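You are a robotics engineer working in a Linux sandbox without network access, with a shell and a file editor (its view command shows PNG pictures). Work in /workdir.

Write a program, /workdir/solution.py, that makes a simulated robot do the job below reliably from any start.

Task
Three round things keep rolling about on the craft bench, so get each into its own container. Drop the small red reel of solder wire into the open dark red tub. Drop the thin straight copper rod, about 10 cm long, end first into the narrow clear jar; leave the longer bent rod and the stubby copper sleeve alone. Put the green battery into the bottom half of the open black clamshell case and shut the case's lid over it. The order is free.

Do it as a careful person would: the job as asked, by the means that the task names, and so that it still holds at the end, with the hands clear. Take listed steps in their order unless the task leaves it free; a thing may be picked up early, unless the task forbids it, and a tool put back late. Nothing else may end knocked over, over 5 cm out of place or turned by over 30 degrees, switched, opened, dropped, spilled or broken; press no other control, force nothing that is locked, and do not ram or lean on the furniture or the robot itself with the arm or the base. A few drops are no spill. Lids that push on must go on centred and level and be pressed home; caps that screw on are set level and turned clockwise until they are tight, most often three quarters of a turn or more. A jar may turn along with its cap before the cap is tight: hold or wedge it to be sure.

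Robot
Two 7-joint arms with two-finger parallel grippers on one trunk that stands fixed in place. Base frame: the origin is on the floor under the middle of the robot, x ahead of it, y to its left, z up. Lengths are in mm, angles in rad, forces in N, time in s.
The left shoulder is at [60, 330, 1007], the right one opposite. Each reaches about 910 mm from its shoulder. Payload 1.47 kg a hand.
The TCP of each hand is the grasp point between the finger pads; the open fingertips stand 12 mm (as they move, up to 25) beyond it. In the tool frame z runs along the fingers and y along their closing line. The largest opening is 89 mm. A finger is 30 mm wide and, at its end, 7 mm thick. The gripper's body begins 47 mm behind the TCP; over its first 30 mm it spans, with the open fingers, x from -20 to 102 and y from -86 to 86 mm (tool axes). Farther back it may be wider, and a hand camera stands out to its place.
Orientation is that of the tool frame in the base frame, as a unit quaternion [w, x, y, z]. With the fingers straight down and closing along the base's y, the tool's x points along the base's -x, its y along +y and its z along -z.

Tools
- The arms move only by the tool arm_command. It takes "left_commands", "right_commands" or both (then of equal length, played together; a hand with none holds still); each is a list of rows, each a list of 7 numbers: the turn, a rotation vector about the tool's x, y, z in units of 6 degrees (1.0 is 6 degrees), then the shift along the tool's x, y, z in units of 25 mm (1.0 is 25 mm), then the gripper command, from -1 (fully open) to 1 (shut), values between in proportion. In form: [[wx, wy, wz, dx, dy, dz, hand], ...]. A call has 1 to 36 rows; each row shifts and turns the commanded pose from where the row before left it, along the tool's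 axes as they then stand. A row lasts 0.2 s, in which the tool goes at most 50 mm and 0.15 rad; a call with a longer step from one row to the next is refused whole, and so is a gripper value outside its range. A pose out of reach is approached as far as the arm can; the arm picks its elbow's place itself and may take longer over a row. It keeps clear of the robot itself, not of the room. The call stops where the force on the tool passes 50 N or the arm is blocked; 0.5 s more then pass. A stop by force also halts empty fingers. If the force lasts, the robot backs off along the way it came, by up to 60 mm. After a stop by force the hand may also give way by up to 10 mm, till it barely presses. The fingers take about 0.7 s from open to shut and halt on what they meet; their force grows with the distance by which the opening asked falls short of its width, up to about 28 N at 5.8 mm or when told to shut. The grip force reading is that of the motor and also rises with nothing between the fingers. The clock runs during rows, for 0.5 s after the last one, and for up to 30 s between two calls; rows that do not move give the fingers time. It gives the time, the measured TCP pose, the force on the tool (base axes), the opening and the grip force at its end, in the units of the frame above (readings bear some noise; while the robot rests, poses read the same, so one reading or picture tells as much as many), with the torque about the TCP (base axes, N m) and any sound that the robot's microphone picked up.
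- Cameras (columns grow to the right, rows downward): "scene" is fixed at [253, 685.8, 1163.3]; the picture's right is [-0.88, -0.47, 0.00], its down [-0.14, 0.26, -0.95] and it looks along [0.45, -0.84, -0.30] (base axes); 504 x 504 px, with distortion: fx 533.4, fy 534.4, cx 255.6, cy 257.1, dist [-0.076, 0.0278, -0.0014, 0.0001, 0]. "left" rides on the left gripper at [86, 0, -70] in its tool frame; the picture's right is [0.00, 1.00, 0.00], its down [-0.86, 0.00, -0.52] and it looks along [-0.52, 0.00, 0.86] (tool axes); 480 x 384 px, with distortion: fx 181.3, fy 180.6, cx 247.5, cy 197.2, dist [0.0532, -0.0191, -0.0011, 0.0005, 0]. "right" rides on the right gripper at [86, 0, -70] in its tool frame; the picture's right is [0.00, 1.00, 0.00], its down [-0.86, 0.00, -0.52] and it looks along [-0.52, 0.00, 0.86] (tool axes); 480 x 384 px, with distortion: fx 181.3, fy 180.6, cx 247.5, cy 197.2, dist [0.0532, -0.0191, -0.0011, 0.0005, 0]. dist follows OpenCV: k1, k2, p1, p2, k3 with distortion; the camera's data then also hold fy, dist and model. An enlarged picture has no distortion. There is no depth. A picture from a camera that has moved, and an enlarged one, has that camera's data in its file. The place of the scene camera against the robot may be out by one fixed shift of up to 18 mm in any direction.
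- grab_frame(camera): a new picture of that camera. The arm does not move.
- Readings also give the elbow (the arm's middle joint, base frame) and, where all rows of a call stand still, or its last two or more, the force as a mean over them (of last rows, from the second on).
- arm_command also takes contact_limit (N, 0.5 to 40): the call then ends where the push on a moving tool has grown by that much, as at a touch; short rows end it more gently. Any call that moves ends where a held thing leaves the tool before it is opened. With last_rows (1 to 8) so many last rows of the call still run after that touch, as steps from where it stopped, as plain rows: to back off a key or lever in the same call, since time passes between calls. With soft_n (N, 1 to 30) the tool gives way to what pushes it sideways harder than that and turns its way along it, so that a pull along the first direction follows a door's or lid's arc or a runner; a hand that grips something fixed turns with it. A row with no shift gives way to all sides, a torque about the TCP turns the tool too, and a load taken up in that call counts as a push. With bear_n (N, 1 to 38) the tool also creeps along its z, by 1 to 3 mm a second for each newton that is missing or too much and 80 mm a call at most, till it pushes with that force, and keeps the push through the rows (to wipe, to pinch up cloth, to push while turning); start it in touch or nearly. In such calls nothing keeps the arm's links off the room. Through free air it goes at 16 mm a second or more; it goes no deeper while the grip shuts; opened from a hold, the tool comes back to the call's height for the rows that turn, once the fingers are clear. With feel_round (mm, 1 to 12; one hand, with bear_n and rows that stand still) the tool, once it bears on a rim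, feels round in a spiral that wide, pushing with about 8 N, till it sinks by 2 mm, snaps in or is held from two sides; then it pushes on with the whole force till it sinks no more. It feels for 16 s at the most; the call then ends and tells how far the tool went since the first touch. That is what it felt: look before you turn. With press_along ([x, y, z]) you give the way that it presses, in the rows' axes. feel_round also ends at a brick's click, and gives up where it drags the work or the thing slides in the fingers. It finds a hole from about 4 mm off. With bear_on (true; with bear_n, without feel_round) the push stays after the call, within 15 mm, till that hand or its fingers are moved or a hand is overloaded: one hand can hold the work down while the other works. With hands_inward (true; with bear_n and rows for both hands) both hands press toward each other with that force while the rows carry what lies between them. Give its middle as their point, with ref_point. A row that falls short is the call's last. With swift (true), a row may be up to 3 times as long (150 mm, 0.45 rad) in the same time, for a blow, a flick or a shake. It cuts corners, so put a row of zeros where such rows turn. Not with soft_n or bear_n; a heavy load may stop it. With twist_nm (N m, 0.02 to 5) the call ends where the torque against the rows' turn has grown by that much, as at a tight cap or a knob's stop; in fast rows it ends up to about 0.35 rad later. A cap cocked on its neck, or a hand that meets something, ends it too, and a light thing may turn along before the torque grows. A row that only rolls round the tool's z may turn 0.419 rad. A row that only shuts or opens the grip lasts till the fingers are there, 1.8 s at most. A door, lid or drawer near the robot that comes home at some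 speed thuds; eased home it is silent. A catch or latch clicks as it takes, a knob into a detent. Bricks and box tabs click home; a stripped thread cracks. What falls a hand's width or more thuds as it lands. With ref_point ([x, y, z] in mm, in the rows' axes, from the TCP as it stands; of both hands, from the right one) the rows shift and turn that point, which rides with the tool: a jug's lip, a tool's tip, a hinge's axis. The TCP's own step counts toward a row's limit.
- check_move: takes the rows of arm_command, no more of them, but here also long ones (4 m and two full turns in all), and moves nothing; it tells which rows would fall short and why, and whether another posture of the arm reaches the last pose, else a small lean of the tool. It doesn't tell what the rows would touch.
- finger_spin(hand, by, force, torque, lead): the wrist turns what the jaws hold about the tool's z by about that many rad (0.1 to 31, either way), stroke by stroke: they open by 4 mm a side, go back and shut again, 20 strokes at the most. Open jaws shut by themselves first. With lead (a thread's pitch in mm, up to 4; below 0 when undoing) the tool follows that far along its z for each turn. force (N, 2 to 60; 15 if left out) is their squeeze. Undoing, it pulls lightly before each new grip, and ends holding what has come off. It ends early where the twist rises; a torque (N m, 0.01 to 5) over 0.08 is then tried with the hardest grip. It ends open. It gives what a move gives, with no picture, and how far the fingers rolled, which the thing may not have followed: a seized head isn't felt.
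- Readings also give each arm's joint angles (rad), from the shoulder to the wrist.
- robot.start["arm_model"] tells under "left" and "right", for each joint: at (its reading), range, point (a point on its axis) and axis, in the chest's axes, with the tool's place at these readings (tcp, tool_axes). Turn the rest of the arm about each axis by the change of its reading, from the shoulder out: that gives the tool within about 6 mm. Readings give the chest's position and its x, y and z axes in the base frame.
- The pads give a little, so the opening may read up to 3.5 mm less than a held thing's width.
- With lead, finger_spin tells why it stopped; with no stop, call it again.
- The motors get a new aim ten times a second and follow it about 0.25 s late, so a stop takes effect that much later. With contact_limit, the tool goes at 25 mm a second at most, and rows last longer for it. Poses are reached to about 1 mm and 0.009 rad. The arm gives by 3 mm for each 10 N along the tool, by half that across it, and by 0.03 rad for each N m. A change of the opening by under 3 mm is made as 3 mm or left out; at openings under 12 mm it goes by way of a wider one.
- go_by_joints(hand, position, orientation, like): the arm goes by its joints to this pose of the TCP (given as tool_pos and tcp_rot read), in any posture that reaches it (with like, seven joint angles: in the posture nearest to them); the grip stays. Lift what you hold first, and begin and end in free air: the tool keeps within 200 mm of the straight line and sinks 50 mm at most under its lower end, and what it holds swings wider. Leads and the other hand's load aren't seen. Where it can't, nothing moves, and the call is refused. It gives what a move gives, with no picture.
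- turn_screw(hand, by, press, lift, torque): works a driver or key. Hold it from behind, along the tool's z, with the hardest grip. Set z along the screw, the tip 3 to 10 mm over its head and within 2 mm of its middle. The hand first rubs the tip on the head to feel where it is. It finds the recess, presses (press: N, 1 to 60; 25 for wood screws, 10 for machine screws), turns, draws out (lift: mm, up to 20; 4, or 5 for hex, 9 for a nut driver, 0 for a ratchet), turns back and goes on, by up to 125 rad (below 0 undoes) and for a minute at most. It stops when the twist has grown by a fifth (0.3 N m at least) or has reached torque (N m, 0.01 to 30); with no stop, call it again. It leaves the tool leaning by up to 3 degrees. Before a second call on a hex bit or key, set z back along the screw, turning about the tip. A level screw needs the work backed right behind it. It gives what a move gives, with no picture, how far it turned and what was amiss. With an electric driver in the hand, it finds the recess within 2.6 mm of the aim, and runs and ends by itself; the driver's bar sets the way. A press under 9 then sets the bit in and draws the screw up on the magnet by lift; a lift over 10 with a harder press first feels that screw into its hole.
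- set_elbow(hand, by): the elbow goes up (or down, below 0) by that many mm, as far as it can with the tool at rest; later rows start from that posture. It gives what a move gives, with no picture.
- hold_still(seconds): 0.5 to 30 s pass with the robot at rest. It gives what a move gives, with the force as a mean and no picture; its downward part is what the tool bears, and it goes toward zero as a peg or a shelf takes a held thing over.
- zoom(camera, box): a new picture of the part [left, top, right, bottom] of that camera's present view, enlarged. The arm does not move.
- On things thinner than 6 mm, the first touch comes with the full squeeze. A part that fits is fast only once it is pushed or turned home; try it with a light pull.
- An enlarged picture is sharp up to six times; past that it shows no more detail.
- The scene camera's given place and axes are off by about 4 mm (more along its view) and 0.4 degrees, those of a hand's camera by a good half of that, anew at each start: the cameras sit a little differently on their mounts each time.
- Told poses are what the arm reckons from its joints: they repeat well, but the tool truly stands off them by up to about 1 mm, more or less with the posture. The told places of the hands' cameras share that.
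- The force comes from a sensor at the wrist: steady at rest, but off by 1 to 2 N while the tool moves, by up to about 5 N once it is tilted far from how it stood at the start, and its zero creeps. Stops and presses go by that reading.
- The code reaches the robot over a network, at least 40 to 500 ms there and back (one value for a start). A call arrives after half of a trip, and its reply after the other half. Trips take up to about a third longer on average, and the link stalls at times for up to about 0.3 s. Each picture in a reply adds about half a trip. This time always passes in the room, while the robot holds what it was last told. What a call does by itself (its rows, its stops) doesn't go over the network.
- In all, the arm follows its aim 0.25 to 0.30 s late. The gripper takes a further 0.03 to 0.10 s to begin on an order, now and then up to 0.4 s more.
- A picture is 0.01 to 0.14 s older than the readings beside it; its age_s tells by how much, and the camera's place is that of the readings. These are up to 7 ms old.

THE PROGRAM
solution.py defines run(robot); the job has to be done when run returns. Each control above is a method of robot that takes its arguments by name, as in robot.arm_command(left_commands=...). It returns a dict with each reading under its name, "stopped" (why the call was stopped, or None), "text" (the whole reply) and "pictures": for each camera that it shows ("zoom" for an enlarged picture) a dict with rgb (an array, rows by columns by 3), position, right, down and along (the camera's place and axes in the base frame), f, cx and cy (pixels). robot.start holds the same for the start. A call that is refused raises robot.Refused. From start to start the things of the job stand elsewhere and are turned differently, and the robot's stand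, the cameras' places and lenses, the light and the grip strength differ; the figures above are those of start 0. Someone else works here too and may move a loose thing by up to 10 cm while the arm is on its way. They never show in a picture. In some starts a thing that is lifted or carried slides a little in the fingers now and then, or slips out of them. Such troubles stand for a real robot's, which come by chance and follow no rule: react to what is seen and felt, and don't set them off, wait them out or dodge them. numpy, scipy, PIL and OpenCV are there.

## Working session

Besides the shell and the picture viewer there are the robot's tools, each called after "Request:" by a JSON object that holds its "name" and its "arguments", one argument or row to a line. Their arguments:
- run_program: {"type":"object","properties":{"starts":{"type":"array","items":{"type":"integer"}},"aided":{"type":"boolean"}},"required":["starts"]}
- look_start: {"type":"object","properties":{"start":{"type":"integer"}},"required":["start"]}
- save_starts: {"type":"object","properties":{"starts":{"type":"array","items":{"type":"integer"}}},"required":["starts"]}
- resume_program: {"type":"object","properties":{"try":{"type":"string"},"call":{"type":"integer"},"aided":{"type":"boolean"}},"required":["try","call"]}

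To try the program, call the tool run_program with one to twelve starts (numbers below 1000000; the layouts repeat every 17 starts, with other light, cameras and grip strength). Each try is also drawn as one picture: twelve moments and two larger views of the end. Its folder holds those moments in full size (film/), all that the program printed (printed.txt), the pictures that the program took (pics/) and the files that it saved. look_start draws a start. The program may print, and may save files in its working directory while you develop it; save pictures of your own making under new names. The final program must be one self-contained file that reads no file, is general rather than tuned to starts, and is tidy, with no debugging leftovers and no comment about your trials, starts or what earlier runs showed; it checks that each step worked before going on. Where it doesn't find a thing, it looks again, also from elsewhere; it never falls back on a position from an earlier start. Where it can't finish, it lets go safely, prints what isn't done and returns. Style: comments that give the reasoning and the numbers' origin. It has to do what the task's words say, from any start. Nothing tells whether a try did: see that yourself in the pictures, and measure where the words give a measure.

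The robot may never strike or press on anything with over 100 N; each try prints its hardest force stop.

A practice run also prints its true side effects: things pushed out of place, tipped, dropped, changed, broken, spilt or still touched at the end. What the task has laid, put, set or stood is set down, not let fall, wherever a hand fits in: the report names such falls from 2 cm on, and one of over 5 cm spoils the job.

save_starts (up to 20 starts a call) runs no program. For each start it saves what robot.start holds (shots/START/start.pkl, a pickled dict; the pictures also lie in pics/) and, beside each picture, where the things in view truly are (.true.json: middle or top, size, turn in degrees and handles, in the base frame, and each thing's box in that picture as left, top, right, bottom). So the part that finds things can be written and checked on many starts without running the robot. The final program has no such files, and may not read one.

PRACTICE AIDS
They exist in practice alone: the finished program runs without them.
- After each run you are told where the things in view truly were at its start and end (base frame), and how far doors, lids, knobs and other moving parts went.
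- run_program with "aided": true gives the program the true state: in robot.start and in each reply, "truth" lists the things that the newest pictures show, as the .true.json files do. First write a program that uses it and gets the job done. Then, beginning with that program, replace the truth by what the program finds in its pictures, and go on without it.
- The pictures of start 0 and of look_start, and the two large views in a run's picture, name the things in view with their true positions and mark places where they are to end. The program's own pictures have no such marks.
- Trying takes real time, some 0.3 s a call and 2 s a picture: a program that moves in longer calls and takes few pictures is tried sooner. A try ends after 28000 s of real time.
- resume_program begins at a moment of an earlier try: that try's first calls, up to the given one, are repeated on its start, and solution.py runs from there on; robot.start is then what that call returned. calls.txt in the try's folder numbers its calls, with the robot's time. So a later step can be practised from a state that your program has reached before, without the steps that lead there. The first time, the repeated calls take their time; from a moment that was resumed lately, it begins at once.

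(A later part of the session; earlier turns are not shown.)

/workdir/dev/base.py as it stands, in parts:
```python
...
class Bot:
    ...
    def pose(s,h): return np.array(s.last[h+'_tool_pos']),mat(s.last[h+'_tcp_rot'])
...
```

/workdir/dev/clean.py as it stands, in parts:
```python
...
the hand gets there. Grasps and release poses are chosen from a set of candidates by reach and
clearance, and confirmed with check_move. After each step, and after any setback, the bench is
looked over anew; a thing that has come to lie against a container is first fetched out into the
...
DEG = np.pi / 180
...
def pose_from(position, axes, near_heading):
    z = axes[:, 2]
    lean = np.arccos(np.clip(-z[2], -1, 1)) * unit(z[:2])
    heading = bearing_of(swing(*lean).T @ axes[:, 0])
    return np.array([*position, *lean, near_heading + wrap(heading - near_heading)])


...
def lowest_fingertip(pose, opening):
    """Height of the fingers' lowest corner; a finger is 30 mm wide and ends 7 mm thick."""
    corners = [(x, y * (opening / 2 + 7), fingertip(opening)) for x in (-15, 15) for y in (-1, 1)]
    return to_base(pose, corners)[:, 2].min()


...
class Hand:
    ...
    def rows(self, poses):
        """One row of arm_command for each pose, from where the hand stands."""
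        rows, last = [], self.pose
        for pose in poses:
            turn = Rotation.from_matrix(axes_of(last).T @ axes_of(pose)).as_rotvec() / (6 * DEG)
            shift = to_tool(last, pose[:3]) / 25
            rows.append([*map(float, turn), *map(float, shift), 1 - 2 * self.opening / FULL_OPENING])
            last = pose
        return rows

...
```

Request:
{"name": "run_program", "arguments": {
  "starts": [212,213,214,215,216,217,218,219,220,221,222,223]
}}

```text
start 212: the program ran to its end; ended at 302 s after 129 calls; force stops 0; side effects: none; picture: runs/019_start212/film.png
truly, at the start (base frame, mm): solder wire reel middle [609.0, -45.0, 739.0], turned 180.0 degrees; dark red tub middle [740.0, 150.0, 767.0], turned 180.0 degrees; rechargeable battery middle [610.0, 90.0, 732.0], turned 180.0 degrees; shell case top [746.0, -136.0, 727.0], turned -162.0 degrees; short copper rod middle [680.0, 15.0, 728.0], turned 180.0 degrees; clear parts jar middle [800.0, 20.0, 771.0], turned 180.0 degrees; clamshell case lid middle [770.0, -214.0, 809.0], turned to 95.0 degrees (shut 0.0, open 95.0); copper sleeve middle [630.0, -290.0, 729.0], turned 180.0 degrees
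truly, at the end (base frame, mm): solder wire reel middle [745.0, 149.0, 743.0], turned -131.0 degrees; dark red tub middle [740.0, 150.0, 767.0], turned -180.0 degrees; rechargeable battery middle [743.0, -138.0, 734.0], turned -124.0 degrees; shell case top [746.0, -136.0, 727.0], turned -162.0 degrees; short copper rod middle [803.0, 22.0, 779.0], turned -108.0 degrees; clear parts jar middle [800.0, 20.0, 771.0], turned 180.0 degrees; clamshell case lid middle [746.0, -135.0, 779.0], turned to -0.0 degrees (shut 0.0, open 95.0); copper sleeve middle [630.0, -290.0, 729.0], turned 180.0 degrees; black clamshell case middle [746.0, -136.0, 739.0], turned -162.0 degrees; pliers middle [698.0, -403.0, 731.0], turned -175.0 degrees; grey bench mat middle [802.0, 253.0, 724.0], turned 180.0 degrees; cross screwdriver middle [670.0, -500.0, 738.0], turned -176.0 degrees; bent copper rod middle [839.0, 293.0, 727.0], turned 176.0 degrees
truly, parts that move: clamshell case lid turns from 0 (shut) to 95 (open) degrees: 95 at the start, -0 to 95 on the way, -0 at the end

start 213: the program ran to its end; ended at 265 s after 129 calls; force stops 0; side effects: none; picture: runs/019_start213/film.png
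truly, at the start (base frame, mm): solder wire reel middle [659.0, -95.0, 739.0], turned 180.0 degrees; dark red tub middle [790.0, 100.0, 767.0], turned 180.0 degrees; rechargeable battery middle [660.0, 40.0, 732.0], turned 180.0 degrees; shell case top [796.0, -186.0, 727.0], turned -162.0 degrees; short copper rod middle [730.0, -35.0, 728.0], turned 180.0 degrees; clear parts jar middle [850.0, -30.0, 771.0], turned 180.0 degrees; clamshell case lid middle [820.0, -264.0, 809.0], turned to 95.0 degrees (shut 0.0, open 95.0)
truly, at the end (base frame, mm): solder wire reel middle [803.0, 101.0, 743.0], turned -161.0 degrees; dark red tub middle [792.0, 101.0, 767.0], turned -177.0 degrees; rechargeable battery middle [794.0, -185.0, 734.0], turned -128.0 degrees; short copper rod middle [850.0, -29.0, 779.0], turned -100.0 degrees; clear parts jar middle [850.0, -30.0, 771.0], turned 180.0 degrees; clamshell case lid middle [796.0, -185.0, 779.0], turned to -0.0 degrees (shut 0.0, open 95.0); copper sleeve middle [680.0, -340.0, 729.0], turned 180.0 degrees; black clamshell case middle [796.0, -186.0, 739.0], turned -162.0 degrees; grey bench mat middle [852.0, 203.0, 724.0], turned 180.0 degrees
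truly, parts that move: clamshell case lid turns from 0 (shut) to 95 (open) degrees: 95 at the start, -0 to 95 on the way, -0 at the end

start 214: the program ran to its end; ended at 313 s after 152 calls; force stops 0; side effects: none; picture: runs/019_start214/film.png
truly, at the start (base frame, mm): solder wire reel middle [609.0, -45.0, 739.0], turned -180.0 degrees; dark red tub middle [740.0, 150.0, 767.0], turned -180.0 degrees; rechargeable battery middle [610.0, 90.0, 732.0], turned -180.0 degrees; shell case top [746.0, -136.0, 727.0], turned -162.0 degrees; short copper rod middle [680.0, 15.0, 728.0], turned -180.0 degrees; clear parts jar middle [800.0, 20.0, 771.0], turned -180.0 degrees; clamshell case lid middle [771.0, -213.0, 809.0], turned to 95.0 degrees (shut 0.0, open 95.0)
truly, at the end (base frame, mm): solder wire reel middle [744.0, 149.0, 743.0], turned -162.0 degrees; dark red tub middle [740.0, 150.0, 767.0], turned -180.0 degrees; rechargeable battery middle [742.0, -135.0, 734.0], turned -125.0 degrees; short copper rod middle [801.0, 20.0, 779.0], turned -114.0 degrees; clear parts jar middle [800.0, 20.0, 771.0], turned -180.0 degrees; clamshell case lid middle [746.0, -135.0, 779.0], turned to -0.0 degrees (shut 0.0, open 95.0); copper sleeve middle [630.0, -290.0, 729.0], turned -180.0 degrees; black clamshell case middle [746.0, -136.0, 739.0], turned -162.0 degrees; pliers middle [698.0, -402.0, 731.0], turned -175.0 degrees; grey bench mat middle [802.0, 253.0, 724.0], turned -180.0 degrees; cross screwdriver middle [670.0, -500.0, 738.0], turned -176.0 degrees; bent copper rod middle [839.0, 294.0, 727.0], turned 176.0 degrees
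truly, parts that move: clamshell case lid turns from 0 (shut) to 95 (open) degrees: 95 at the start, -0 to 95 on the way, -0 at the end
Starting over: the fingers missed the battery

start 215: the program ran to its end; ended at 255 s after 129 calls; force stops 0; side effects: none; picture: runs/019_start215/film.png
truly, at the start (base frame, mm): solder wire reel middle [609.0, -45.0, 739.0], turned -180.0 degrees; dark red tub middle [740.0, 150.0, 767.0], turned -180.0 degrees; rechargeable battery middle [610.0, 90.0, 732.0], turned -180.0 degrees; shell case top [746.0, -136.0, 727.0], turned -162.0 degrees; short copper rod middle [680.0, 15.0, 728.0], turned -180.0 degrees; clear parts jar middle [800.0, 20.0, 771.0], turned -180.0 degrees; clamshell case lid middle [771.0, -213.0, 809.0], turned to 95.0 degrees (shut 0.0, open 95.0)
truly, at the end (base frame, mm): solder wire reel middle [736.0, 148.0, 743.0], turned -130.0 degrees; dark red tub middle [741.0, 149.0, 767.0], turned 178.0 degrees; rechargeable battery middle [745.0, -137.0, 734.0], turned -124.0 degrees; shell case top [746.0, -136.0, 727.0], turned -162.0 degrees; short copper rod middle [800.0, 21.0, 779.0], turned -92.0 degrees; clear parts jar middle [800.0, 20.0, 771.0], turned 180.0 degrees; clamshell case lid middle [746.0, -135.0, 779.0], turned to -0.0 degrees (shut 0.0, open 95.0); copper sleeve middle [630.0, -290.0, 729.0], turned -180.0 degrees; black clamshell case middle [746.0, -136.0, 739.0], turned -162.0 degrees; pliers middle [698.0, -402.0, 731.0], turned -175.0 degrees; grey bench mat middle [802.0, 253.0, 724.0], turned -180.0 degrees; cross screwdriver middle [670.0, -500.0, 738.0], turned -176.0 degrees; bent copper rod middle [839.0, 294.0, 727.0], turned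 176.0 degrees
truly, parts that move: clamshell case lid turns from 0 (shut) to 95 (open) degrees: 95 at the start, -0 to 95 on the way, -0 at the end

start 216: the program ran to its end; ended at 292 s after 129 calls; force stops 0; side effects: none; picture: runs/019_start216/film.png
truly, at the start (base frame, mm): solder wire reel middle [609.0, 5.0, 739.0], turned -180.0 degrees; dark red tub middle [740.0, 200.0, 767.0], turned -180.0 degrees; rechargeable battery middle [610.0, 140.0, 732.0], turned -180.0 degrees; shell case top [746.0, -86.0, 727.0], turned -162.0 degrees; short copper rod middle [680.0, 65.0, 728.0], turned -180.0 degrees; clear parts jar middle [800.0, 70.0, 771.0], turned -180.0 degrees; clamshell case lid middle [771.0, -163.0, 809.0], turned to 95.0 degrees (shut 0.0, open 95.0)
truly, at the end (base frame, mm): solder wire reel middle [748.0, 196.0, 743.0], turned -139.0 degrees; dark red tub middle [740.0, 200.0, 767.0], turned -180.0 degrees; rechargeable battery middle [713.0, -97.0, 734.0], turned 95.0 degrees; shell case top [746.0, -86.0, 727.0], turned -162.0 degrees; short copper rod middle [808.0, 66.0, 779.0], turned -18.0 degrees; clear parts jar middle [800.0, 70.0, 771.0], turned -180.0 degrees; clamshell case lid middle [746.0, -85.0, 779.0], turned to -0.0 degrees (shut 0.0, open 95.0); copper sleeve middle [630.0, -240.0, 729.0], turned -180.0 degrees; pliers middle [698.0, -352.0, 731.0], turned -175.0 degrees; black clamshell case middle [746.0, -86.0, 739.0], turned -162.0 degrees; cross screwdriver middle [670.0, -450.0, 738.0], turned -176.0 degrees; grey bench mat middle [802.0, 303.0, 724.0], turned -180.0 degrees
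truly, parts that move: clamshell case lid turns from 0 (shut) to 95 (open) degrees: 95 at the start, -0 to 95 on the way, -0 at the end

start 217: the program ran to its end; ended at 250 s after 137 calls; force stops 0; side effects: none; picture: runs/019_start217/film.png
truly, at the start (base frame, mm): solder wire reel middle [609.0, 55.0, 739.0], turned 180.0 degrees; dark red tub middle [740.0, 250.0, 767.0], turned 180.0 degrees; rechargeable battery middle [610.0, 190.0, 732.0], turned 180.0 degrees; shell case top [746.0, -36.0, 727.0], turned -162.0 degrees; short copper rod middle [680.0, 115.0, 728.0], turned 180.0 degrees; clear parts jar middle [800.0, 120.0, 771.0], turned 180.0 degrees; clamshell case lid middle [771.0, -114.0, 809.0], turned to 95.0 degrees (shut 0.0, open 95.0); copper sleeve middle [630.0, -190.0, 729.0], turned 180.0 degrees
truly, at the end (base frame, mm): solder wire reel middle [740.0, 250.0, 743.0], turned -132.0 degrees; dark red tub middle [741.0, 250.0, 767.0], turned -180.0 degrees; rechargeable battery middle [705.0, -46.0, 734.0], turned 172.0 degrees; shell case top [746.0, -36.0, 727.0], turned -162.0 degrees; short copper rod middle [808.0, 117.0, 779.0], turned -12.0 degrees; clear parts jar middle [800.0, 120.0, 771.0], turned 180.0 degrees; clamshell case lid middle [746.0, -35.0, 779.0], turned to -0.0 degrees (shut 0.0, open 95.0); copper sleeve middle [630.0, -190.0, 729.0], turned 180.0 degrees; pliers middle [698.0, -303.0, 731.0], turned -175.0 degrees; cross screwdriver middle [670.0, -400.0, 738.0], turned -176.0 degrees; black clamshell case middle [746.0, -36.0, 739.0], turned -162.0 degrees; grey bench mat middle [802.0, 353.0, 724.0], turned 180.0 degrees
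truly, parts that move: clamshell case lid turns from 0 (shut) to 95 (open) degrees: 95 at the start, -0 to 95 on the way, -0 at the end

start 218: the program ran to its end; ended at 316 s after 156 calls; force stops 0; side effects: none; picture: runs/019_start218/film.png
truly, at the start (base frame, mm): solder wire reel middle [659.0, 5.0, 739.0], turned 180.0 degrees; dark red tub middle [790.0, 200.0, 767.0], turned 180.0 degrees; rechargeable battery middle [660.0, 140.0, 732.0], turned 180.0 degrees; shell case top [796.0, -86.0, 727.0], turned -162.0 degrees; short copper rod middle [730.0, 65.0, 728.0], turned 180.0 degrees; clear parts jar middle [850.0, 70.0, 771.0], turned 180.0 degrees; clamshell case lid middle [821.0, -164.0, 809.0], turned to 95.0 degrees (shut 0.0, open 95.0); copper sleeve middle [680.0, -240.0, 729.0], turned 180.0 degrees
truly, at the end (base frame, mm): solder wire reel middle [808.0, 195.0, 743.0], turned 170.0 degrees; dark red tub middle [790.0, 199.0, 767.0], turned 180.0 degrees; rechargeable battery middle [791.0, -80.0, 734.0], turned 158.0 degrees; short copper rod middle [852.0, 70.0, 779.0], turned -92.0 degrees; clear parts jar middle [850.0, 70.0, 771.0], turned 180.0 degrees; clamshell case lid middle [796.0, -85.0, 779.0], turned to -0.0 degrees (shut 0.0, open 95.0); copper sleeve middle [680.0, -240.0, 729.0], turned 180.0 degrees; pliers middle [748.0, -353.0, 731.0], turned -175.0 degrees; black clamshell case middle [796.0, -86.0, 739.0], turned -162.0 degrees; cross screwdriver middle [720.0, -450.0, 738.0], turned -176.0 degrees
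truly, parts that move: clamshell case lid turns from 0 (shut) to 95 (open) degrees: 95 at the start, -0 to 95 on the way, -0 at the end
Starting over: the reel slipped out of the fingers

start 219: the program ran to its end; ended at 266 s after 132 calls; force stops 0; side effects: none; picture: runs/019_start219/film.png
truly, at the start (base frame, mm): solder wire reel middle [659.0, -45.0, 739.0], turned 180.0 degrees; dark red tub middle [790.0, 150.0, 767.0], turned 180.0 degrees; rechargeable battery middle [660.0, 90.0, 732.0], turned 180.0 degrees; shell case top [796.0, -136.0, 727.0], turned -162.0 degrees; short copper rod middle [730.0, 15.0, 728.0], turned 180.0 degrees; clear parts jar middle [850.0, 20.0, 771.0], turned 180.0 degrees; clamshell case lid middle [820.0, -214.0, 809.0], turned to 95.0 degrees (shut 0.0, open 95.0)
truly, at the end (base frame, mm): solder wire reel middle [808.0, 144.0, 743.0], turned -159.0 degrees; dark red tub middle [790.0, 149.0, 767.0], turned 179.0 degrees; rechargeable battery middle [796.0, -131.0, 734.0], turned 154.0 degrees; short copper rod middle [857.0, 13.0, 779.0], turned -61.0 degrees; clear parts jar middle [850.0, 20.0, 771.0], turned 180.0 degrees; clamshell case lid middle [796.0, -135.0, 779.0], turned to -0.0 degrees (shut 0.0, open 95.0); copper sleeve middle [680.0, -290.0, 729.0], turned 180.0 degrees; black clamshell case middle [796.0, -136.0, 739.0], turned -162.0 degrees; pliers middle [748.0, -403.0, 731.0], turned -175.0 degrees; grey bench mat middle [852.0, 253.0, 724.0], turned 180.0 degrees
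truly, parts that move: clamshell case lid turns from 0 (shut) to 95 (open) degrees: 95 at the start, -0 to 95 on the way, -0 at the end

start 220: the program ran to its end; ended at 300 s after 129 calls; force stops 0; side effects: none; picture: runs/019_start220/film.png
truly, at the start (base frame, mm): solder wire reel middle [659.0, 55.0, 739.0], turned 180.0 degrees; dark red tub middle [790.0, 250.0, 767.0], turned 180.0 degrees; rechargeable battery middle [660.0, 190.0, 732.0], turned 180.0 degrees; shell case top [796.0, -36.0, 727.0], turned -162.0 degrees; short copper rod middle [730.0, 115.0, 728.0], turned 180.0 degrees; clear parts jar middle [850.0, 120.0, 771.0], turned 180.0 degrees; clamshell case lid middle [821.0, -114.0, 809.0], turned to 95.0 degrees (shut 0.0, open 95.0); copper sleeve middle [680.0, -190.0, 729.0], turned 180.0 degrees
truly, at the end (base frame, mm): solder wire reel middle [800.0, 241.0, 743.0], turned -160.0 degrees; dark red tub middle [791.0, 249.0, 767.0], turned 178.0 degrees; rechargeable battery middle [761.0, -42.0, 734.0], turned 153.0 degrees; short copper rod middle [853.0, 118.0, 779.0], turned -99.0 degrees; clear parts jar middle [850.0, 120.0, 771.0], turned 180.0 degrees; clamshell case lid middle [796.0, -35.0, 779.0], turned to -0.0 degrees (shut 0.0, open 95.0); copper sleeve middle [680.0, -190.0, 729.0], turned 180.0 degrees; pliers middle [748.0, -303.0, 731.0], turned -175.0 degrees; cross screwdriver middle [720.0, -400.0, 738.0], turned -176.0 degrees; black clamshell case middle [796.0, -36.0, 739.0], turned -162.0 degrees
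truly, parts that move: clamshell case lid turns from 0 (shut) to 95 (open) degrees: 95 at the start, -0 to 95 on the way, -0 at the end

start 221: the program ran to its end; ended at 333 s after 155 calls; force stops 0; side effects: none; picture: runs/019_start221/film.png
truly, at the start (base frame, mm): solder wire reel middle [609.0, -45.0, 739.0], turned 180.0 degrees; dark red tub middle [740.0, 150.0, 767.0], turned 180.0 degrees; rechargeable battery middle [610.0, 90.0, 732.0], turned 180.0 degrees; shell case top [746.0, -136.0, 727.0], turned -162.0 degrees; short copper rod middle [680.0, 15.0, 728.0], turned 180.0 degrees; clear parts jar middle [800.0, 20.0, 771.0], turned 180.0 degrees; clamshell case lid middle [770.0, -214.0, 809.0], turned to 95.0 degrees (shut 0.0, open 95.0)
truly, at the end (base frame, mm): solder wire reel middle [738.0, 157.0, 743.0], turned -162.0 degrees; dark red tub middle [741.0, 151.0, 767.0], turned -179.0 degrees; rechargeable battery middle [716.0, -135.0, 734.0], turned 128.0 degrees; shell case top [746.0, -136.0, 727.0], turned -162.0 degrees; short copper rod middle [798.0, 15.0, 778.0], turned -117.0 degrees; clear parts jar middle [800.0, 20.0, 771.0], turned 180.0 degrees; clamshell case lid middle [746.0, -135.0, 779.0], turned to -0.0 degrees (shut 0.0, open 95.0); copper sleeve middle [630.0, -290.0, 729.0], turned 180.0 degrees; black clamshell case middle [746.0, -136.0, 739.0], turned -162.0 degrees; pliers middle [698.0, -403.0, 731.0], turned -175.0 degrees; grey bench mat middle [802.0, 253.0, 724.0], turned 180.0 degrees; cross screwdriver middle [670.0, -500.0, 738.0], turned -176.0 degrees; bent copper rod middle [839.0, 293.0, 727.0], turned 176.0 degrees
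truly, parts that move: clamshell case lid turns from 0 (shut) to 95 (open) degrees: 95 at the start, -0 to 95 on the way, -0 at the end
Starting over: the fingers missed the battery

start 222: the program ran to its end; ended at 258 s after 135 calls; force stops 0; side effects: none; picture: runs/019_start222/film.png
truly, at the start (base frame, mm): solder wire reel middle [609.0, -95.0, 739.0], turned 180.0 degrees; dark red tub middle [740.0, 100.0, 767.0], turned 180.0 degrees; rechargeable battery middle [610.0, 40.0, 732.0], turned 180.0 degrees; shell case top [746.0, -186.0, 727.0], turned -162.0 degrees; short copper rod middle [680.0, -35.0, 728.0], turned 180.0 degrees; clear parts jar middle [800.0, -30.0, 771.0], turned 180.0 degrees; clamshell case lid middle [770.0, -264.0, 809.0], turned to 95.0 degrees (shut 0.0, open 95.0); copper sleeve middle [630.0, -340.0, 729.0], turned 180.0 degrees; pliers middle [698.0, -453.0, 731.0], turned -175.0 degrees; black clamshell case middle [746.0, -186.0, 739.0], turned -162.0 degrees
truly, at the end (base frame, mm): solder wire reel middle [743.0, 99.0, 743.0], turned -161.0 degrees; dark red tub middle [740.0, 100.0, 767.0], turned -180.0 degrees; rechargeable battery middle [747.0, -186.0, 734.0], turned -128.0 degrees; short copper rod middle [801.0, -31.0, 779.0], turned -93.0 degrees; clear parts jar middle [800.0, -30.0, 771.0], turned 180.0 degrees; clamshell case lid middle [746.0, -185.0, 779.0], turned to -0.0 degrees (shut 0.0, open 95.0); copper sleeve middle [630.0, -340.0, 729.0], turned 180.0 degrees; black clamshell case middle [746.0, -186.0, 739.0], turned -162.0 degrees; grey bench mat middle [802.0, 203.0, 724.0], turned 180.0 degrees; pliers middle [698.0, -453.0, 731.0], turned -175.0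 degrees; bent copper rod middle [839.0, 243.0, 727.0], turned 176.0 degrees
truly, parts that move: clamshell case lid turns from 0 (shut) to 95 (open) degrees: 95 at the start, -0 to 95 on the way, -0 at the end

start 223: the program ran to its end; ended at 297 s after 153 calls; force stops 0; side effects: none; picture: runs/019_start223/film.png
truly, at the start (base frame, mm): solder wire reel middle [609.0, -45.0, 739.0], turned 180.0 degrees; dark red tub middle [740.0, 150.0, 767.0], turned 180.0 degrees; rechargeable battery middle [610.0, 90.0, 732.0], turned 180.0 degrees; shell case top [746.0, -136.0, 727.0], turned -162.0 degrees; short copper rod middle [680.0, 15.0, 728.0], turned 180.0 degrees; clear parts jar middle [800.0, 20.0, 771.0], turned 180.0 degrees; clamshell case lid middle [770.0, -214.0, 809.0], turned to 95.0 degrees (shut 0.0, open 95.0); copper sleeve middle [630.0, -290.0, 729.0], turned 180.0 degrees
truly, at the end (base frame, mm): solder wire reel middle [748.0, 151.0, 743.0], turned -162.0 degrees; dark red tub middle [742.0, 150.0, 767.0], turned -178.0 degrees; rechargeable battery middle [746.0, -138.0, 734.0], turned 176.0 degrees; short copper rod middle [811.0, 18.0, 779.0], turned -14.0 degrees; clear parts jar middle [800.0, 20.0, 771.0], turned 180.0 degrees; clamshell case lid middle [746.0, -135.0, 779.0], turned to -0.0 degrees (shut 0.0, open 95.0); copper sleeve middle [630.0, -290.0, 729.0], turned 180.0 degrees; black clamshell case middle [746.0, -136.0, 739.0], turned -162.0 degrees; pliers middle [698.0, -403.0, 731.0], turned -175.0 degrees; grey bench mat middle [802.0, 253.0, 724.0], turned 180.0 degrees; cross screwdriver middle [670.0, -500.0, 738.0], turned -176.0 degrees; bent copper rod middle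 [839.0, 293.0, 727.0], turned 176.0 degrees
truly, parts that move: clamshell case lid turns from 0 (shut) to 95 (open) degrees: 95 at the start, -0 to 95 on the way, -0 at the end
Starting over: the battery slipped out of the fingers
```

```bash
cd /workdir; cp solution.py dev/clean_v3.py
```

```text
(no output)
```

Request:
{"name": "run_program", "arguments": {
  "starts": [3001,3002,3003,3004,3005,3006,3007,3008,3009,3010,3011,3012]
}}

```text
start 3001: the program ran to its end; ended at 252 s after 130 calls; force stops 0; side effects: none; picture: runs/020_start3001/film.png
truly, at the start (base frame, mm): solder wire reel middle [659.0, -95.0, 739.0], turned 180.0 degrees; dark red tub middle [790.0, 100.0, 767.0], turned 180.0 degrees; rechargeable battery middle [660.0, 40.0, 732.0], turned 180.0 degrees; shell case top [796.0, -186.0, 727.0], turned -162.0 degrees; short copper rod middle [730.0, -35.0, 728.0], turned 180.0 degrees; clear parts jar middle [850.0, -30.0, 771.0], turned 180.0 degrees; clamshell case lid middle [820.0, -264.0, 809.0], turned to 95.0 degrees (shut 0.0, open 95.0)
truly, at the end (base frame, mm): solder wire reel middle [801.0, 98.0, 743.0], turned -132.0 degrees; dark red tub middle [790.0, 100.0, 767.0], turned -180.0 degrees; rechargeable battery middle [794.0, -186.0, 734.0], turned -129.0 degrees; short copper rod middle [855.0, -36.0, 779.0], turned -62.0 degrees; clear parts jar middle [850.0, -30.0, 771.0], turned 180.0 degrees; clamshell case lid middle [796.0, -185.0, 779.0], turned to -0.0 degrees (shut 0.0, open 95.0); copper sleeve middle [680.0, -340.0, 729.0], turned 180.0 degrees; black clamshell case middle [796.0, -186.0, 739.0], turned -162.0 degrees; grey bench mat middle [852.0, 203.0, 724.0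], turned 180.0 degrees; pliers middle [748.0, -453.0, 731.0], turned -175.0 degrees
truly, parts that move: clamshell case lid turns from 0 (shut) to 95 (open) degrees: 95 at the start, -0 to 95 on the way, -0 at the end

start 3002: the program ran to its end; ended at 280 s after 129 calls; force stops 0; side effects: none; picture: runs/020_start3002/film.png
truly, at the start (base frame, mm): solder wire reel middle [609.0, -45.0, 739.0], turned 180.0 degrees; dark red tub middle [740.0, 150.0, 767.0], turned 180.0 degrees; rechargeable battery middle [610.0, 90.0, 732.0], turned 180.0 degrees; shell case top [746.0, -136.0, 727.0], turned -162.0 degrees; short copper rod middle [680.0, 15.0, 728.0], turned 180.0 degrees; clear parts jar middle [800.0, 20.0, 771.0], turned 180.0 degrees; clamshell case lid middle [770.0, -214.0, 809.0], turned to 95.0 degrees (shut 0.0, open 95.0); copper sleeve middle [630.0, -290.0, 729.0], turned 180.0 degrees; black clamshell case middle [746.0, -136.0, 739.0], turned -162.0 degrees
truly, at the end (base frame, mm): solder wire reel middle [747.0, 147.0, 743.0], turned -162.0 degrees; dark red tub middle [740.0, 149.0, 767.0], turned 180.0 degrees; rechargeable battery middle [740.0, -143.0, 734.0], turned -124.0 degrees; shell case top [746.0, -136.0, 727.0], turned -162.0 degrees; short copper rod middle [801.0, 15.0, 779.0], turned -107.0 degrees; clear parts jar middle [800.0, 20.0, 771.0], turned 180.0 degrees; clamshell case lid middle [746.0, -135.0, 779.0], turned to -0.0 degrees (shut 0.0, open 95.0); copper sleeve middle [630.0, -290.0, 729.0], turned 180.0 degrees; black clamshell case middle [746.0, -136.0, 739.0], turned -162.0 degrees; pliers middle [698.0, -403.0, 731.0], turned -175.0 degrees; grey bench mat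 middle [802.0, 253.0, 724.0], turned 180.0 degrees; cross screwdriver middle [670.0, -500.0, 738.0], turned -176.0 degrees; bent copper rod middle [839.0, 293.0, 727.0], turned 176.0 degrees
truly, parts that move: clamshell case lid turns from 0 (shut) to 95 (open) degrees: 95 at the start, -0 to 95 on the way, -0 at the end

start 3003: the program ran to its end; ended at 242 s after 129 calls; force stops 0; side effects: none; picture: runs/020_start3003/film.png
truly, at the start (base frame, mm): solder wire reel middle [609.0, -45.0, 739.0], turned -180.0 degrees; dark red tub middle [740.0, 150.0, 767.0], turned -180.0 degrees; rechargeable battery middle [610.0, 90.0, 732.0], turned -180.0 degrees; shell case top [746.0, -136.0, 727.0], turned -162.0 degrees; short copper rod middle [680.0, 15.0, 728.0], turned -180.0 degrees; clear parts jar middle [800.0, 20.0, 771.0], turned -180.0 degrees; clamshell case lid middle [771.0, -213.0, 809.0], turned to 95.0 degrees (shut 0.0, open 95.0)
truly, at the end (base frame, mm): solder wire reel middle [739.0, 153.0, 743.0], turned -130.0 degrees; dark red tub middle [741.0, 151.0, 767.0], turned -179.0 degrees; rechargeable battery middle [743.0, -138.0, 734.0], turned -124.0 degrees; short copper rod middle [801.0, 24.0, 779.0], turned -119.0 degrees; clear parts jar middle [800.0, 20.0, 771.0], turned -180.0 degrees; clamshell case lid middle [746.0, -135.0, 779.0], turned to -0.0 degrees (shut 0.0, open 95.0); copper sleeve middle [630.0, -290.0, 729.0], turned -180.0 degrees; black clamshell case middle [746.0, -136.0, 739.0], turned -162.0 degrees; pliers middle [698.0, -402.0, 731.0], turned -175.0 degrees; grey bench mat middle [802.0, 253.0, 724.0], turned -180.0 degrees; cross screwdriver middle [670.0, -500.0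, 738.0], turned -176.0 degrees
truly, parts that move: clamshell case lid turns from 0 (shut) to 95 (open) degrees: 95 at the start, -0 to 95 on the way, -0 at the end

start 3004: the program ran to its end; ended at 280 s after 151 calls; force stops 0; side effects: none; picture: runs/020_start3004/film.png
truly, at the start (base frame, mm): solder wire reel middle [609.0, 5.0, 739.0], turned -180.0 degrees; dark red tub middle [740.0, 200.0, 767.0], turned -180.0 degrees; rechargeable battery middle [610.0, 140.0, 732.0], turned -180.0 degrees; shell case top [746.0, -86.0, 727.0], turned -162.0 degrees; short copper rod middle [680.0, 65.0, 728.0], turned -180.0 degrees; clear parts jar middle [800.0, 70.0, 771.0], turned -180.0 degrees; clamshell case lid middle [771.0, -163.0, 809.0], turned to 95.0 degrees (shut 0.0, open 95.0)
truly, at the end (base frame, mm): solder wire reel middle [734.0, 202.0, 743.0], turned -141.0 degrees; dark red tub middle [741.0, 200.0, 767.0], turned -179.0 degrees; rechargeable battery middle [736.0, -84.0, 734.0], turned 148.0 degrees; short copper rod middle [798.0, 69.0, 779.0], turned -129.0 degrees; clear parts jar middle [800.0, 70.0, 771.0], turned -180.0 degrees; clamshell case lid middle [746.0, -85.0, 779.0], turned to -0.0 degrees (shut 0.0, open 95.0); copper sleeve middle [630.0, -240.0, 729.0], turned -180.0 degrees; pliers middle [698.0, -352.0, 731.0], turned -175.0 degrees; black clamshell case middle [746.0, -86.0, 739.0], turned -162.0 degrees; cross screwdriver middle [670.0, -450.0, 738.0], turned -176.0 degrees; grey bench mat middle [802.0, 303.0, 724.0], turned -180.0 degrees
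truly, parts that move: clamshell case lid turns from 0 (shut) to 95 (open) degrees: 95 at the start, -0 to 95 on the way, -0 at the end
Starting over: the rod slipped out of the fingers

start 3005: the program ran to its end; ended at 246 s after 129 calls; force stops 0; side effects: none; picture: runs/020_start3005/film.png
truly, at the start (base frame, mm): solder wire reel middle [609.0, 55.0, 739.0], turned 180.0 degrees; dark red tub middle [740.0, 250.0, 767.0], turned 180.0 degrees; rechargeable battery middle [610.0, 190.0, 732.0], turned 180.0 degrees; shell case top [746.0, -36.0, 727.0], turned -162.0 degrees; short copper rod middle [680.0, 115.0, 728.0], turned 180.0 degrees; clear parts jar middle [800.0, 120.0, 771.0], turned 180.0 degrees; clamshell case lid middle [771.0, -114.0, 809.0], turned to 95.0 degrees (shut 0.0, open 95.0)
truly, at the end (base frame, mm): solder wire reel middle [730.0, 249.0, 743.0], turned -137.0 degrees; dark red tub middle [740.0, 249.0, 767.0], turned 179.0 degrees; rechargeable battery middle [708.0, -42.0, 734.0], turned 172.0 degrees; short copper rod middle [800.0, 122.0, 779.0], turned -97.0 degrees; clear parts jar middle [800.0, 120.0, 771.0], turned 180.0 degrees; clamshell case lid middle [746.0, -35.0, 779.0], turned to -0.0 degrees (shut 0.0, open 95.0); copper sleeve middle [630.0, -190.0, 729.0], turned 180.0 degrees; pliers middle [698.0, -303.0, 731.0], turned -175.0 degrees; cross screwdriver middle [670.0, -400.0, 738.0], turned -176.0 degrees; black clamshell case middle [746.0, -36.0, 739.0], turned -162.0 degrees; grey bench mat middle [802.0, 353.0, 724.0], turned 180.0 degrees
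truly, parts that move: clamshell case lid turns from 0 (shut) to 95 (open) degrees: 95 at the start, -0 to 95 on the way, -0 at the end

start 3006: the program ran to its end; ended at 280 s after 129 calls; force stops 0; side effects: none; picture: runs/020_start3006/film.png
truly, at the start (base frame, mm): solder wire reel middle [659.0, 5.0, 739.0], turned 180.0 degrees; dark red tub middle [790.0, 200.0, 767.0], turned 180.0 degrees; rechargeable battery middle [660.0, 140.0, 732.0], turned 180.0 degrees; shell case top [796.0, -86.0, 727.0], turned -162.0 degrees; short copper rod middle [730.0, 65.0, 728.0], turned 180.0 degrees; clear parts jar middle [850.0, 70.0, 771.0], turned 180.0 degrees; clamshell case lid middle [821.0, -164.0, 809.0], turned to 95.0 degrees (shut 0.0, open 95.0)
truly, at the end (base frame, mm): solder wire reel middle [791.0, 194.0, 743.0], turned -141.0 degrees; dark red tub middle [790.0, 199.0, 767.0], turned 179.0 degrees; rechargeable battery middle [788.0, -85.0, 734.0], turned 159.0 degrees; short copper rod middle [852.0, 71.0, 779.0], turned -91.0 degrees; clear parts jar middle [850.0, 70.0, 771.0], turned 180.0 degrees; clamshell case lid middle [796.0, -85.0, 779.0], turned to -0.0 degrees (shut 0.0, open 95.0); copper sleeve middle [680.0, -240.0, 729.0], turned 180.0 degrees; pliers middle [748.0, -353.0, 731.0], turned -175.0 degrees; black clamshell case middle [796.0, -86.0, 739.0], turned -162.0 degrees; cross screwdriver middle [720.0, -450.0, 738.0], turned -176.0 degrees
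truly, parts that move: clamshell case lid turns from 0 (shut) to 95 (open) degrees: 95 at the start, -0 to 95 on the way, -0 at the end

start 3007: the program ran to its end; ended at 241 s after 129 calls; force stops 0; side effects: none; picture: runs/020_start3007/film.png
truly, at the start (base frame, mm): solder wire reel middle [659.0, -45.0, 739.0], turned 180.0 degrees; dark red tub middle [790.0, 150.0, 767.0], turned 180.0 degrees; rechargeable battery middle [660.0, 90.0, 732.0], turned 180.0 degrees; shell case top [796.0, -136.0, 727.0], turned -162.0 degrees; short copper rod middle [730.0, 15.0, 728.0], turned 180.0 degrees; clear parts jar middle [850.0, 20.0, 771.0], turned 180.0 degrees; clamshell case lid middle [820.0, -214.0, 809.0], turned to 95.0 degrees (shut 0.0, open 95.0)
truly, at the end (base frame, mm): solder wire reel middle [799.0, 144.0, 743.0], turned -162.0 degrees; dark red tub middle [790.0, 149.0, 767.0], turned 180.0 degrees; rechargeable battery middle [793.0, -133.0, 734.0], turned 155.0 degrees; short copper rod middle [843.0, 22.0, 779.0], turned 151.0 degrees; clear parts jar middle [850.0, 20.0, 771.0], turned 180.0 degrees; clamshell case lid middle [796.0, -135.0, 779.0], turned to -0.0 degrees (shut 0.0, open 95.0); copper sleeve middle [680.0, -290.0, 729.0], turned 180.0 degrees; black clamshell case middle [796.0, -136.0, 739.0], turned -162.0 degrees; pliers middle [748.0, -403.0, 731.0], turned -175.0 degrees; grey bench mat middle [852.0, 253.0, 724.0], turned 180.0 degrees
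truly, parts that move: clamshell case lid turns from 0 (shut) to 95 (open) degrees: 95 at the start, -0 to 95 on the way, -0 at the end

start 3008: the program ran to its end; ended at 435 s after 208 calls; force stops 0; side effects: none; picture: runs/020_start3008/film.png
truly, at the start (base frame, mm): solder wire reel middle [659.0, 55.0, 739.0], turned 180.0 degrees; dark red tub middle [790.0, 250.0, 767.0], turned 180.0 degrees; rechargeable battery middle [660.0, 190.0, 732.0], turned 180.0 degrees; shell case top [796.0, -36.0, 727.0], turned -162.0 degrees; short copper rod middle [730.0, 115.0, 728.0], turned 180.0 degrees; clear parts jar middle [850.0, 120.0, 771.0], turned 180.0 degrees; clamshell case lid middle [821.0, -114.0, 809.0], turned to 95.0 degrees (shut 0.0, open 95.0)
truly, at the end (base frame, mm): solder wire reel middle [795.0, 246.0, 743.0], turned -125.0 degrees; dark red tub middle [792.0, 247.0, 767.0], turned 177.0 degrees; rechargeable battery middle [760.0, -46.0, 734.0], turned 153.0 degrees; shell case top [796.0, -36.0, 727.0], turned -162.0 degrees; short copper rod middle [841.0, 119.0, 779.0], turned 167.0 degrees; clear parts jar middle [850.0, 120.0, 771.0], turned 180.0 degrees; clamshell case lid middle [796.0, -35.0, 779.0], turned to -0.0 degrees (shut 0.0, open 95.0); copper sleeve middle [680.0, -190.0, 729.0], turned 180.0 degrees; pliers middle [748.0, -303.0, 731.0], turned -175.0 degrees; cross screwdriver middle [720.0, -400.0, 738.0], turned -176.0 degrees; black clamshell case middle [796.0, -36.0, 739.0], turned -162.0 degrees
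truly, parts that move: clamshell case lid turns from 0 (shut) to 95 (open) degrees: 95 at the start, -0 to 95 on the way, -0 at the end
Starting over: the reel slipped out of the fingers
Starting over: the reel has moved
Starting over: the lid did not come to rest on the case
Starting over: the lid did not come to rest on the case

start 3009: the program ran to its end; ended at 244 s after 129 calls; force stops 0; side effects: none; picture: runs/020_start3009/film.png
truly, at the start (base frame, mm): solder wire reel middle [609.0, -45.0, 739.0], turned 180.0 degrees; dark red tub middle [740.0, 150.0, 767.0], turned 180.0 degrees; rechargeable battery middle [610.0, 90.0, 732.0], turned 180.0 degrees; shell case top [746.0, -136.0, 727.0], turned -162.0 degrees; short copper rod middle [680.0, 15.0, 728.0], turned 180.0 degrees; clear parts jar middle [800.0, 20.0, 771.0], turned 180.0 degrees; clamshell case lid middle [770.0, -214.0, 809.0], turned to 95.0 degrees (shut 0.0, open 95.0); copper sleeve middle [630.0, -290.0, 729.0], turned 180.0 degrees
truly, at the end (base frame, mm): solder wire reel middle [742.0, 141.0, 743.0], turned -126.0 degrees; dark red tub middle [741.0, 148.0, 767.0], turned 179.0 degrees; rechargeable battery middle [742.0, -139.0, 734.0], turned -125.0 degrees; short copper rod middle [793.0, 22.0, 779.0], turned 168.0 degrees; clear parts jar middle [800.0, 20.0, 771.0], turned 180.0 degrees; clamshell case lid middle [746.0, -135.0, 779.0], turned to -0.0 degrees (shut 0.0, open 95.0); copper sleeve middle [630.0, -290.0, 729.0], turned 180.0 degrees; black clamshell case middle [746.0, -136.0, 739.0], turned -162.0 degrees; pliers middle [698.0, -403.0, 731.0], turned -175.0 degrees; grey bench mat middle [802.0, 253.0, 724.0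], turned 180.0 degrees; cross screwdriver middle [670.0, -500.0, 738.0], turned -176.0 degrees; bent copper rod middle [839.0, 293.0, 727.0], turned 176.0 degrees
truly, parts that move: clamshell case lid turns from 0 (shut) to 95 (open) degrees: 95 at the start, -0 to 95 on the way, -0 at the end

start 3010: the program ran to its end; ended at 232 s after 130 calls; force stops 0; side effects: none; picture: runs/020_start3010/film.png
truly, at the start (base frame, mm): solder wire reel middle [609.0, -95.0, 739.0], turned -180.0 degrees; dark red tub middle [740.0, 100.0, 767.0], turned -180.0 degrees; rechargeable battery middle [610.0, 40.0, 732.0], turned -180.0 degrees; shell case top [746.0, -186.0, 727.0], turned -162.0 degrees; short copper rod middle [680.0, -35.0, 728.0], turned -180.0 degrees; clear parts jar middle [800.0, -30.0, 771.0], turned -180.0 degrees; clamshell case lid middle [771.0, -263.0, 809.0], turned to 95.0 degrees (shut 0.0, open 95.0)
truly, at the end (base frame, mm): solder wire reel middle [740.0, 100.0, 743.0], turned -161.0 degrees; dark red tub middle [740.0, 100.0, 767.0], turned -180.0 degrees; rechargeable battery middle [742.0, -184.0, 734.0], turned -128.0 degrees; short copper rod middle [799.0, -29.0, 779.0], turned -103.0 degrees; clear parts jar middle [800.0, -30.0, 771.0], turned -180.0 degrees; clamshell case lid middle [746.0, -185.0, 779.0], turned to -0.0 degrees (shut 0.0, open 95.0); copper sleeve middle [630.0, -340.0, 729.0], turned -180.0 degrees; black clamshell case middle [746.0, -186.0, 739.0], turned -162.0 degrees; grey bench mat middle [802.0, 203.0, 724.0], turned -180.0 degrees; pliers middle [698.0, -452.0, 731.0], turned -175.0 degrees; bent copper rod middle [839.0, 244.0, 727.0], turned 176.0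 degrees
truly, parts that move: clamshell case lid turns from 0 (shut) to 95 (open) degrees: 95 at the start, -0 to 95 on the way, -0 at the end

start 3011: the program ran to its end; ended at 233 s after 129 calls; force stops 0; side effects: none; picture: runs/020_start3011/film.png
truly, at the start (base frame, mm): solder wire reel middle [609.0, -45.0, 739.0], turned -180.0 degrees; dark red tub middle [740.0, 150.0, 767.0], turned -180.0 degrees; rechargeable battery middle [610.0, 90.0, 732.0], turned -180.0 degrees; shell case top [746.0, -136.0, 727.0], turned -162.0 degrees; short copper rod middle [680.0, 15.0, 728.0], turned -180.0 degrees; clear parts jar middle [800.0, 20.0, 771.0], turned -180.0 degrees; clamshell case lid middle [771.0, -213.0, 809.0], turned to 95.0 degrees (shut 0.0, open 95.0)
truly, at the end (base frame, mm): solder wire reel middle [739.0, 145.0, 743.0], turned -160.0 degrees; dark red tub middle [740.0, 150.0, 767.0], turned 180.0 degrees; rechargeable battery middle [741.0, -138.0, 734.0], turned -124.0 degrees; shell case top [746.0, -136.0, 727.0], turned -162.0 degrees; short copper rod middle [796.0, 19.0, 779.0], turned -132.0 degrees; clear parts jar middle [800.0, 20.0, 771.0], turned -180.0 degrees; clamshell case lid middle [746.0, -135.0, 779.0], turned to -0.0 degrees (shut 0.0, open 95.0); copper sleeve middle [630.0, -290.0, 729.0], turned -180.0 degrees; black clamshell case middle [746.0, -136.0, 739.0], turned -162.0 degrees; pliers middle [698.0, -402.0, 731.0], turned -175.0 degrees; grey bench mat middle [802.0, 253.0, 724.0], turned -180.0 degrees; cross screwdriver middle [670.0, -500.0, 738.0], turned -176.0 degrees; bent copper rod middle [839.0, 294.0, 727.0], turned 176.0 degrees
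truly, parts that move: clamshell case lid turns from 0 (shut) to 95 (open) degrees: 95 at the start, -0 to 95 on the way, -0 at the end

start 3012: the program ran to its end; ended at 231 s after 129 calls; force stops 0; side effects: none; picture: runs/020_start3012/film.png
truly, at the start (base frame, mm): solder wire reel middle [609.0, -45.0, 739.0], turned 180.0 degrees; dark red tub middle [740.0, 150.0, 767.0], turned 180.0 degrees; rechargeable battery middle [610.0, 90.0, 732.0], turned 180.0 degrees; shell case top [746.0, -136.0, 727.0], turned -162.0 degrees; short copper rod middle [680.0, 15.0, 728.0], turned 180.0 degrees; clear parts jar middle [800.0, 20.0, 771.0], turned 180.0 degrees; clamshell case lid middle [770.0, -214.0, 809.0], turned to 95.0 degrees (shut 0.0, open 95.0)
truly, at the end (base frame, mm): solder wire reel middle [726.0, 148.0, 743.0], turned -131.0 degrees; dark red tub middle [737.0, 149.0, 767.0], turned -178.0 degrees; rechargeable battery middle [744.0, -137.0, 734.0], turned -124.0 degrees; short copper rod middle [810.0, 18.0, 779.0], turned 6.0 degrees; clear parts jar middle [800.0, 20.0, 771.0], turned 180.0 degrees; clamshell case lid middle [746.0, -135.0, 779.0], turned to -0.0 degrees (shut 0.0, open 95.0); copper sleeve middle [630.0, -290.0, 729.0], turned 180.0 degrees; black clamshell case middle [746.0, -136.0, 739.0], turned -162.0 degrees; pliers middle [698.0, -403.0, 731.0], turned -175.0 degrees; grey bench mat middle [802.0, 253.0, 724.0], turned 180.0 degrees; cross screwdriver middle [670.0, -500.0, 738.0], turned -176.0 degrees; bent copper rod middle [839.0, 293.0, 727.0], turned 176.0 degrees
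truly, parts that move: clamshell case lid turns from 0 (shut) to 95 (open) degrees: 95 at the start, -0 to 95 on the way, -0 at the end
```

```bash
cd /workdir/runs/020_start3008; cat > /workdir/dev/poses.py <<'EOF'
import sys,glob,json,pickle
sys.path.insert(0,'/workdir/dev')
from clean import *
st=pickle.load(open(glob.glob('/workdir/shots/*/start.pkl')[0],'rb'))
class R: start=st
H={n:Hand(R,n) for n in('left','right')}
for f in sorted(glob.glob(sys.argv[1]+'/pics/*.json')):
    n=f.split('_')[-1][:-5]
    if n not in H: continue
    j=json.load(open(f))
    if 'position' not in j: continue
    C=np.array([j['right'],j['down'],j['along']]); A=np.linalg.solve(H[n].camera_axes,C).T
    p=np.array(j['position'])-A@H[n].eye; pose=pose_from(p,A,0)
    print(f.split('/')[-1],np.round(p).astype(int),np.round(pose[3:]/DEG).astype(int),'tip0 %.1f'%lowest_fingertip(pose,0))
EOF
python3 /workdir/dev/poses.py . | awk '{t=$NF; if (t<815) print}'; sed -n '115,185p' calls.txt | tr '\n' ';' | sed 's/arm_command/A/g; s/check_move/C/g; s/ s / /g'
```

```text
115 263.8 A;116 263.9 C;117 267.5 A;118 267.6 C;119 270.6 A;120 270.7 zoom;121 270.8 zoom;122 271.0 zoom;123 271.1 zoom;124 279.9 zoom;125 280.2 zoom;126 283.3 zoom;127 283.4 zoom;128 294.6 C;129 297.6 A;130 297.8 C;131 300.6 A;132 300.8 zoom;133 302.0 A;134 307.8 A;135 308.6 A;136 310.1 A;137 311.3 A;138 311.4 C;139 317.5 A;140 317.6 zoom;141 320.2 A;142 321.8 A;143 321.9 zoom;144 324.9 A;145 326.3 A;146 327.3 A;147 327.4 C;148 333.2 A;149 333.3 C;150 336.3 A;151 336.4 zoom;152 336.6 zoom;153 336.8 zoom;154 336.9 zoom;155 345.6 zoom;156 345.8 zoom;157 349.6 zoom;158 349.8 zoom;159 350.9 C;160 353.9 A;161 354.0 C;162 357.7 A;163 357.8 zoom;164 358.9 A;165 363.2 A;166 364.0 A;167 365.6 A;168 367.0 A;169 367.1 C;170 371.1 A;171 371.2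 zoom;172 371.4 zoom;173 376.3 A;174 376.4 zoom;175 376.6 zoom;176 377.9 A;177 379.3 A;178 380.5 A;179 380.6 zoom;180 381.0 C;181 384.0 A;182 384.1 C;183 387.5 A;184 387.6 zoom;185 387.7 zoom;
```

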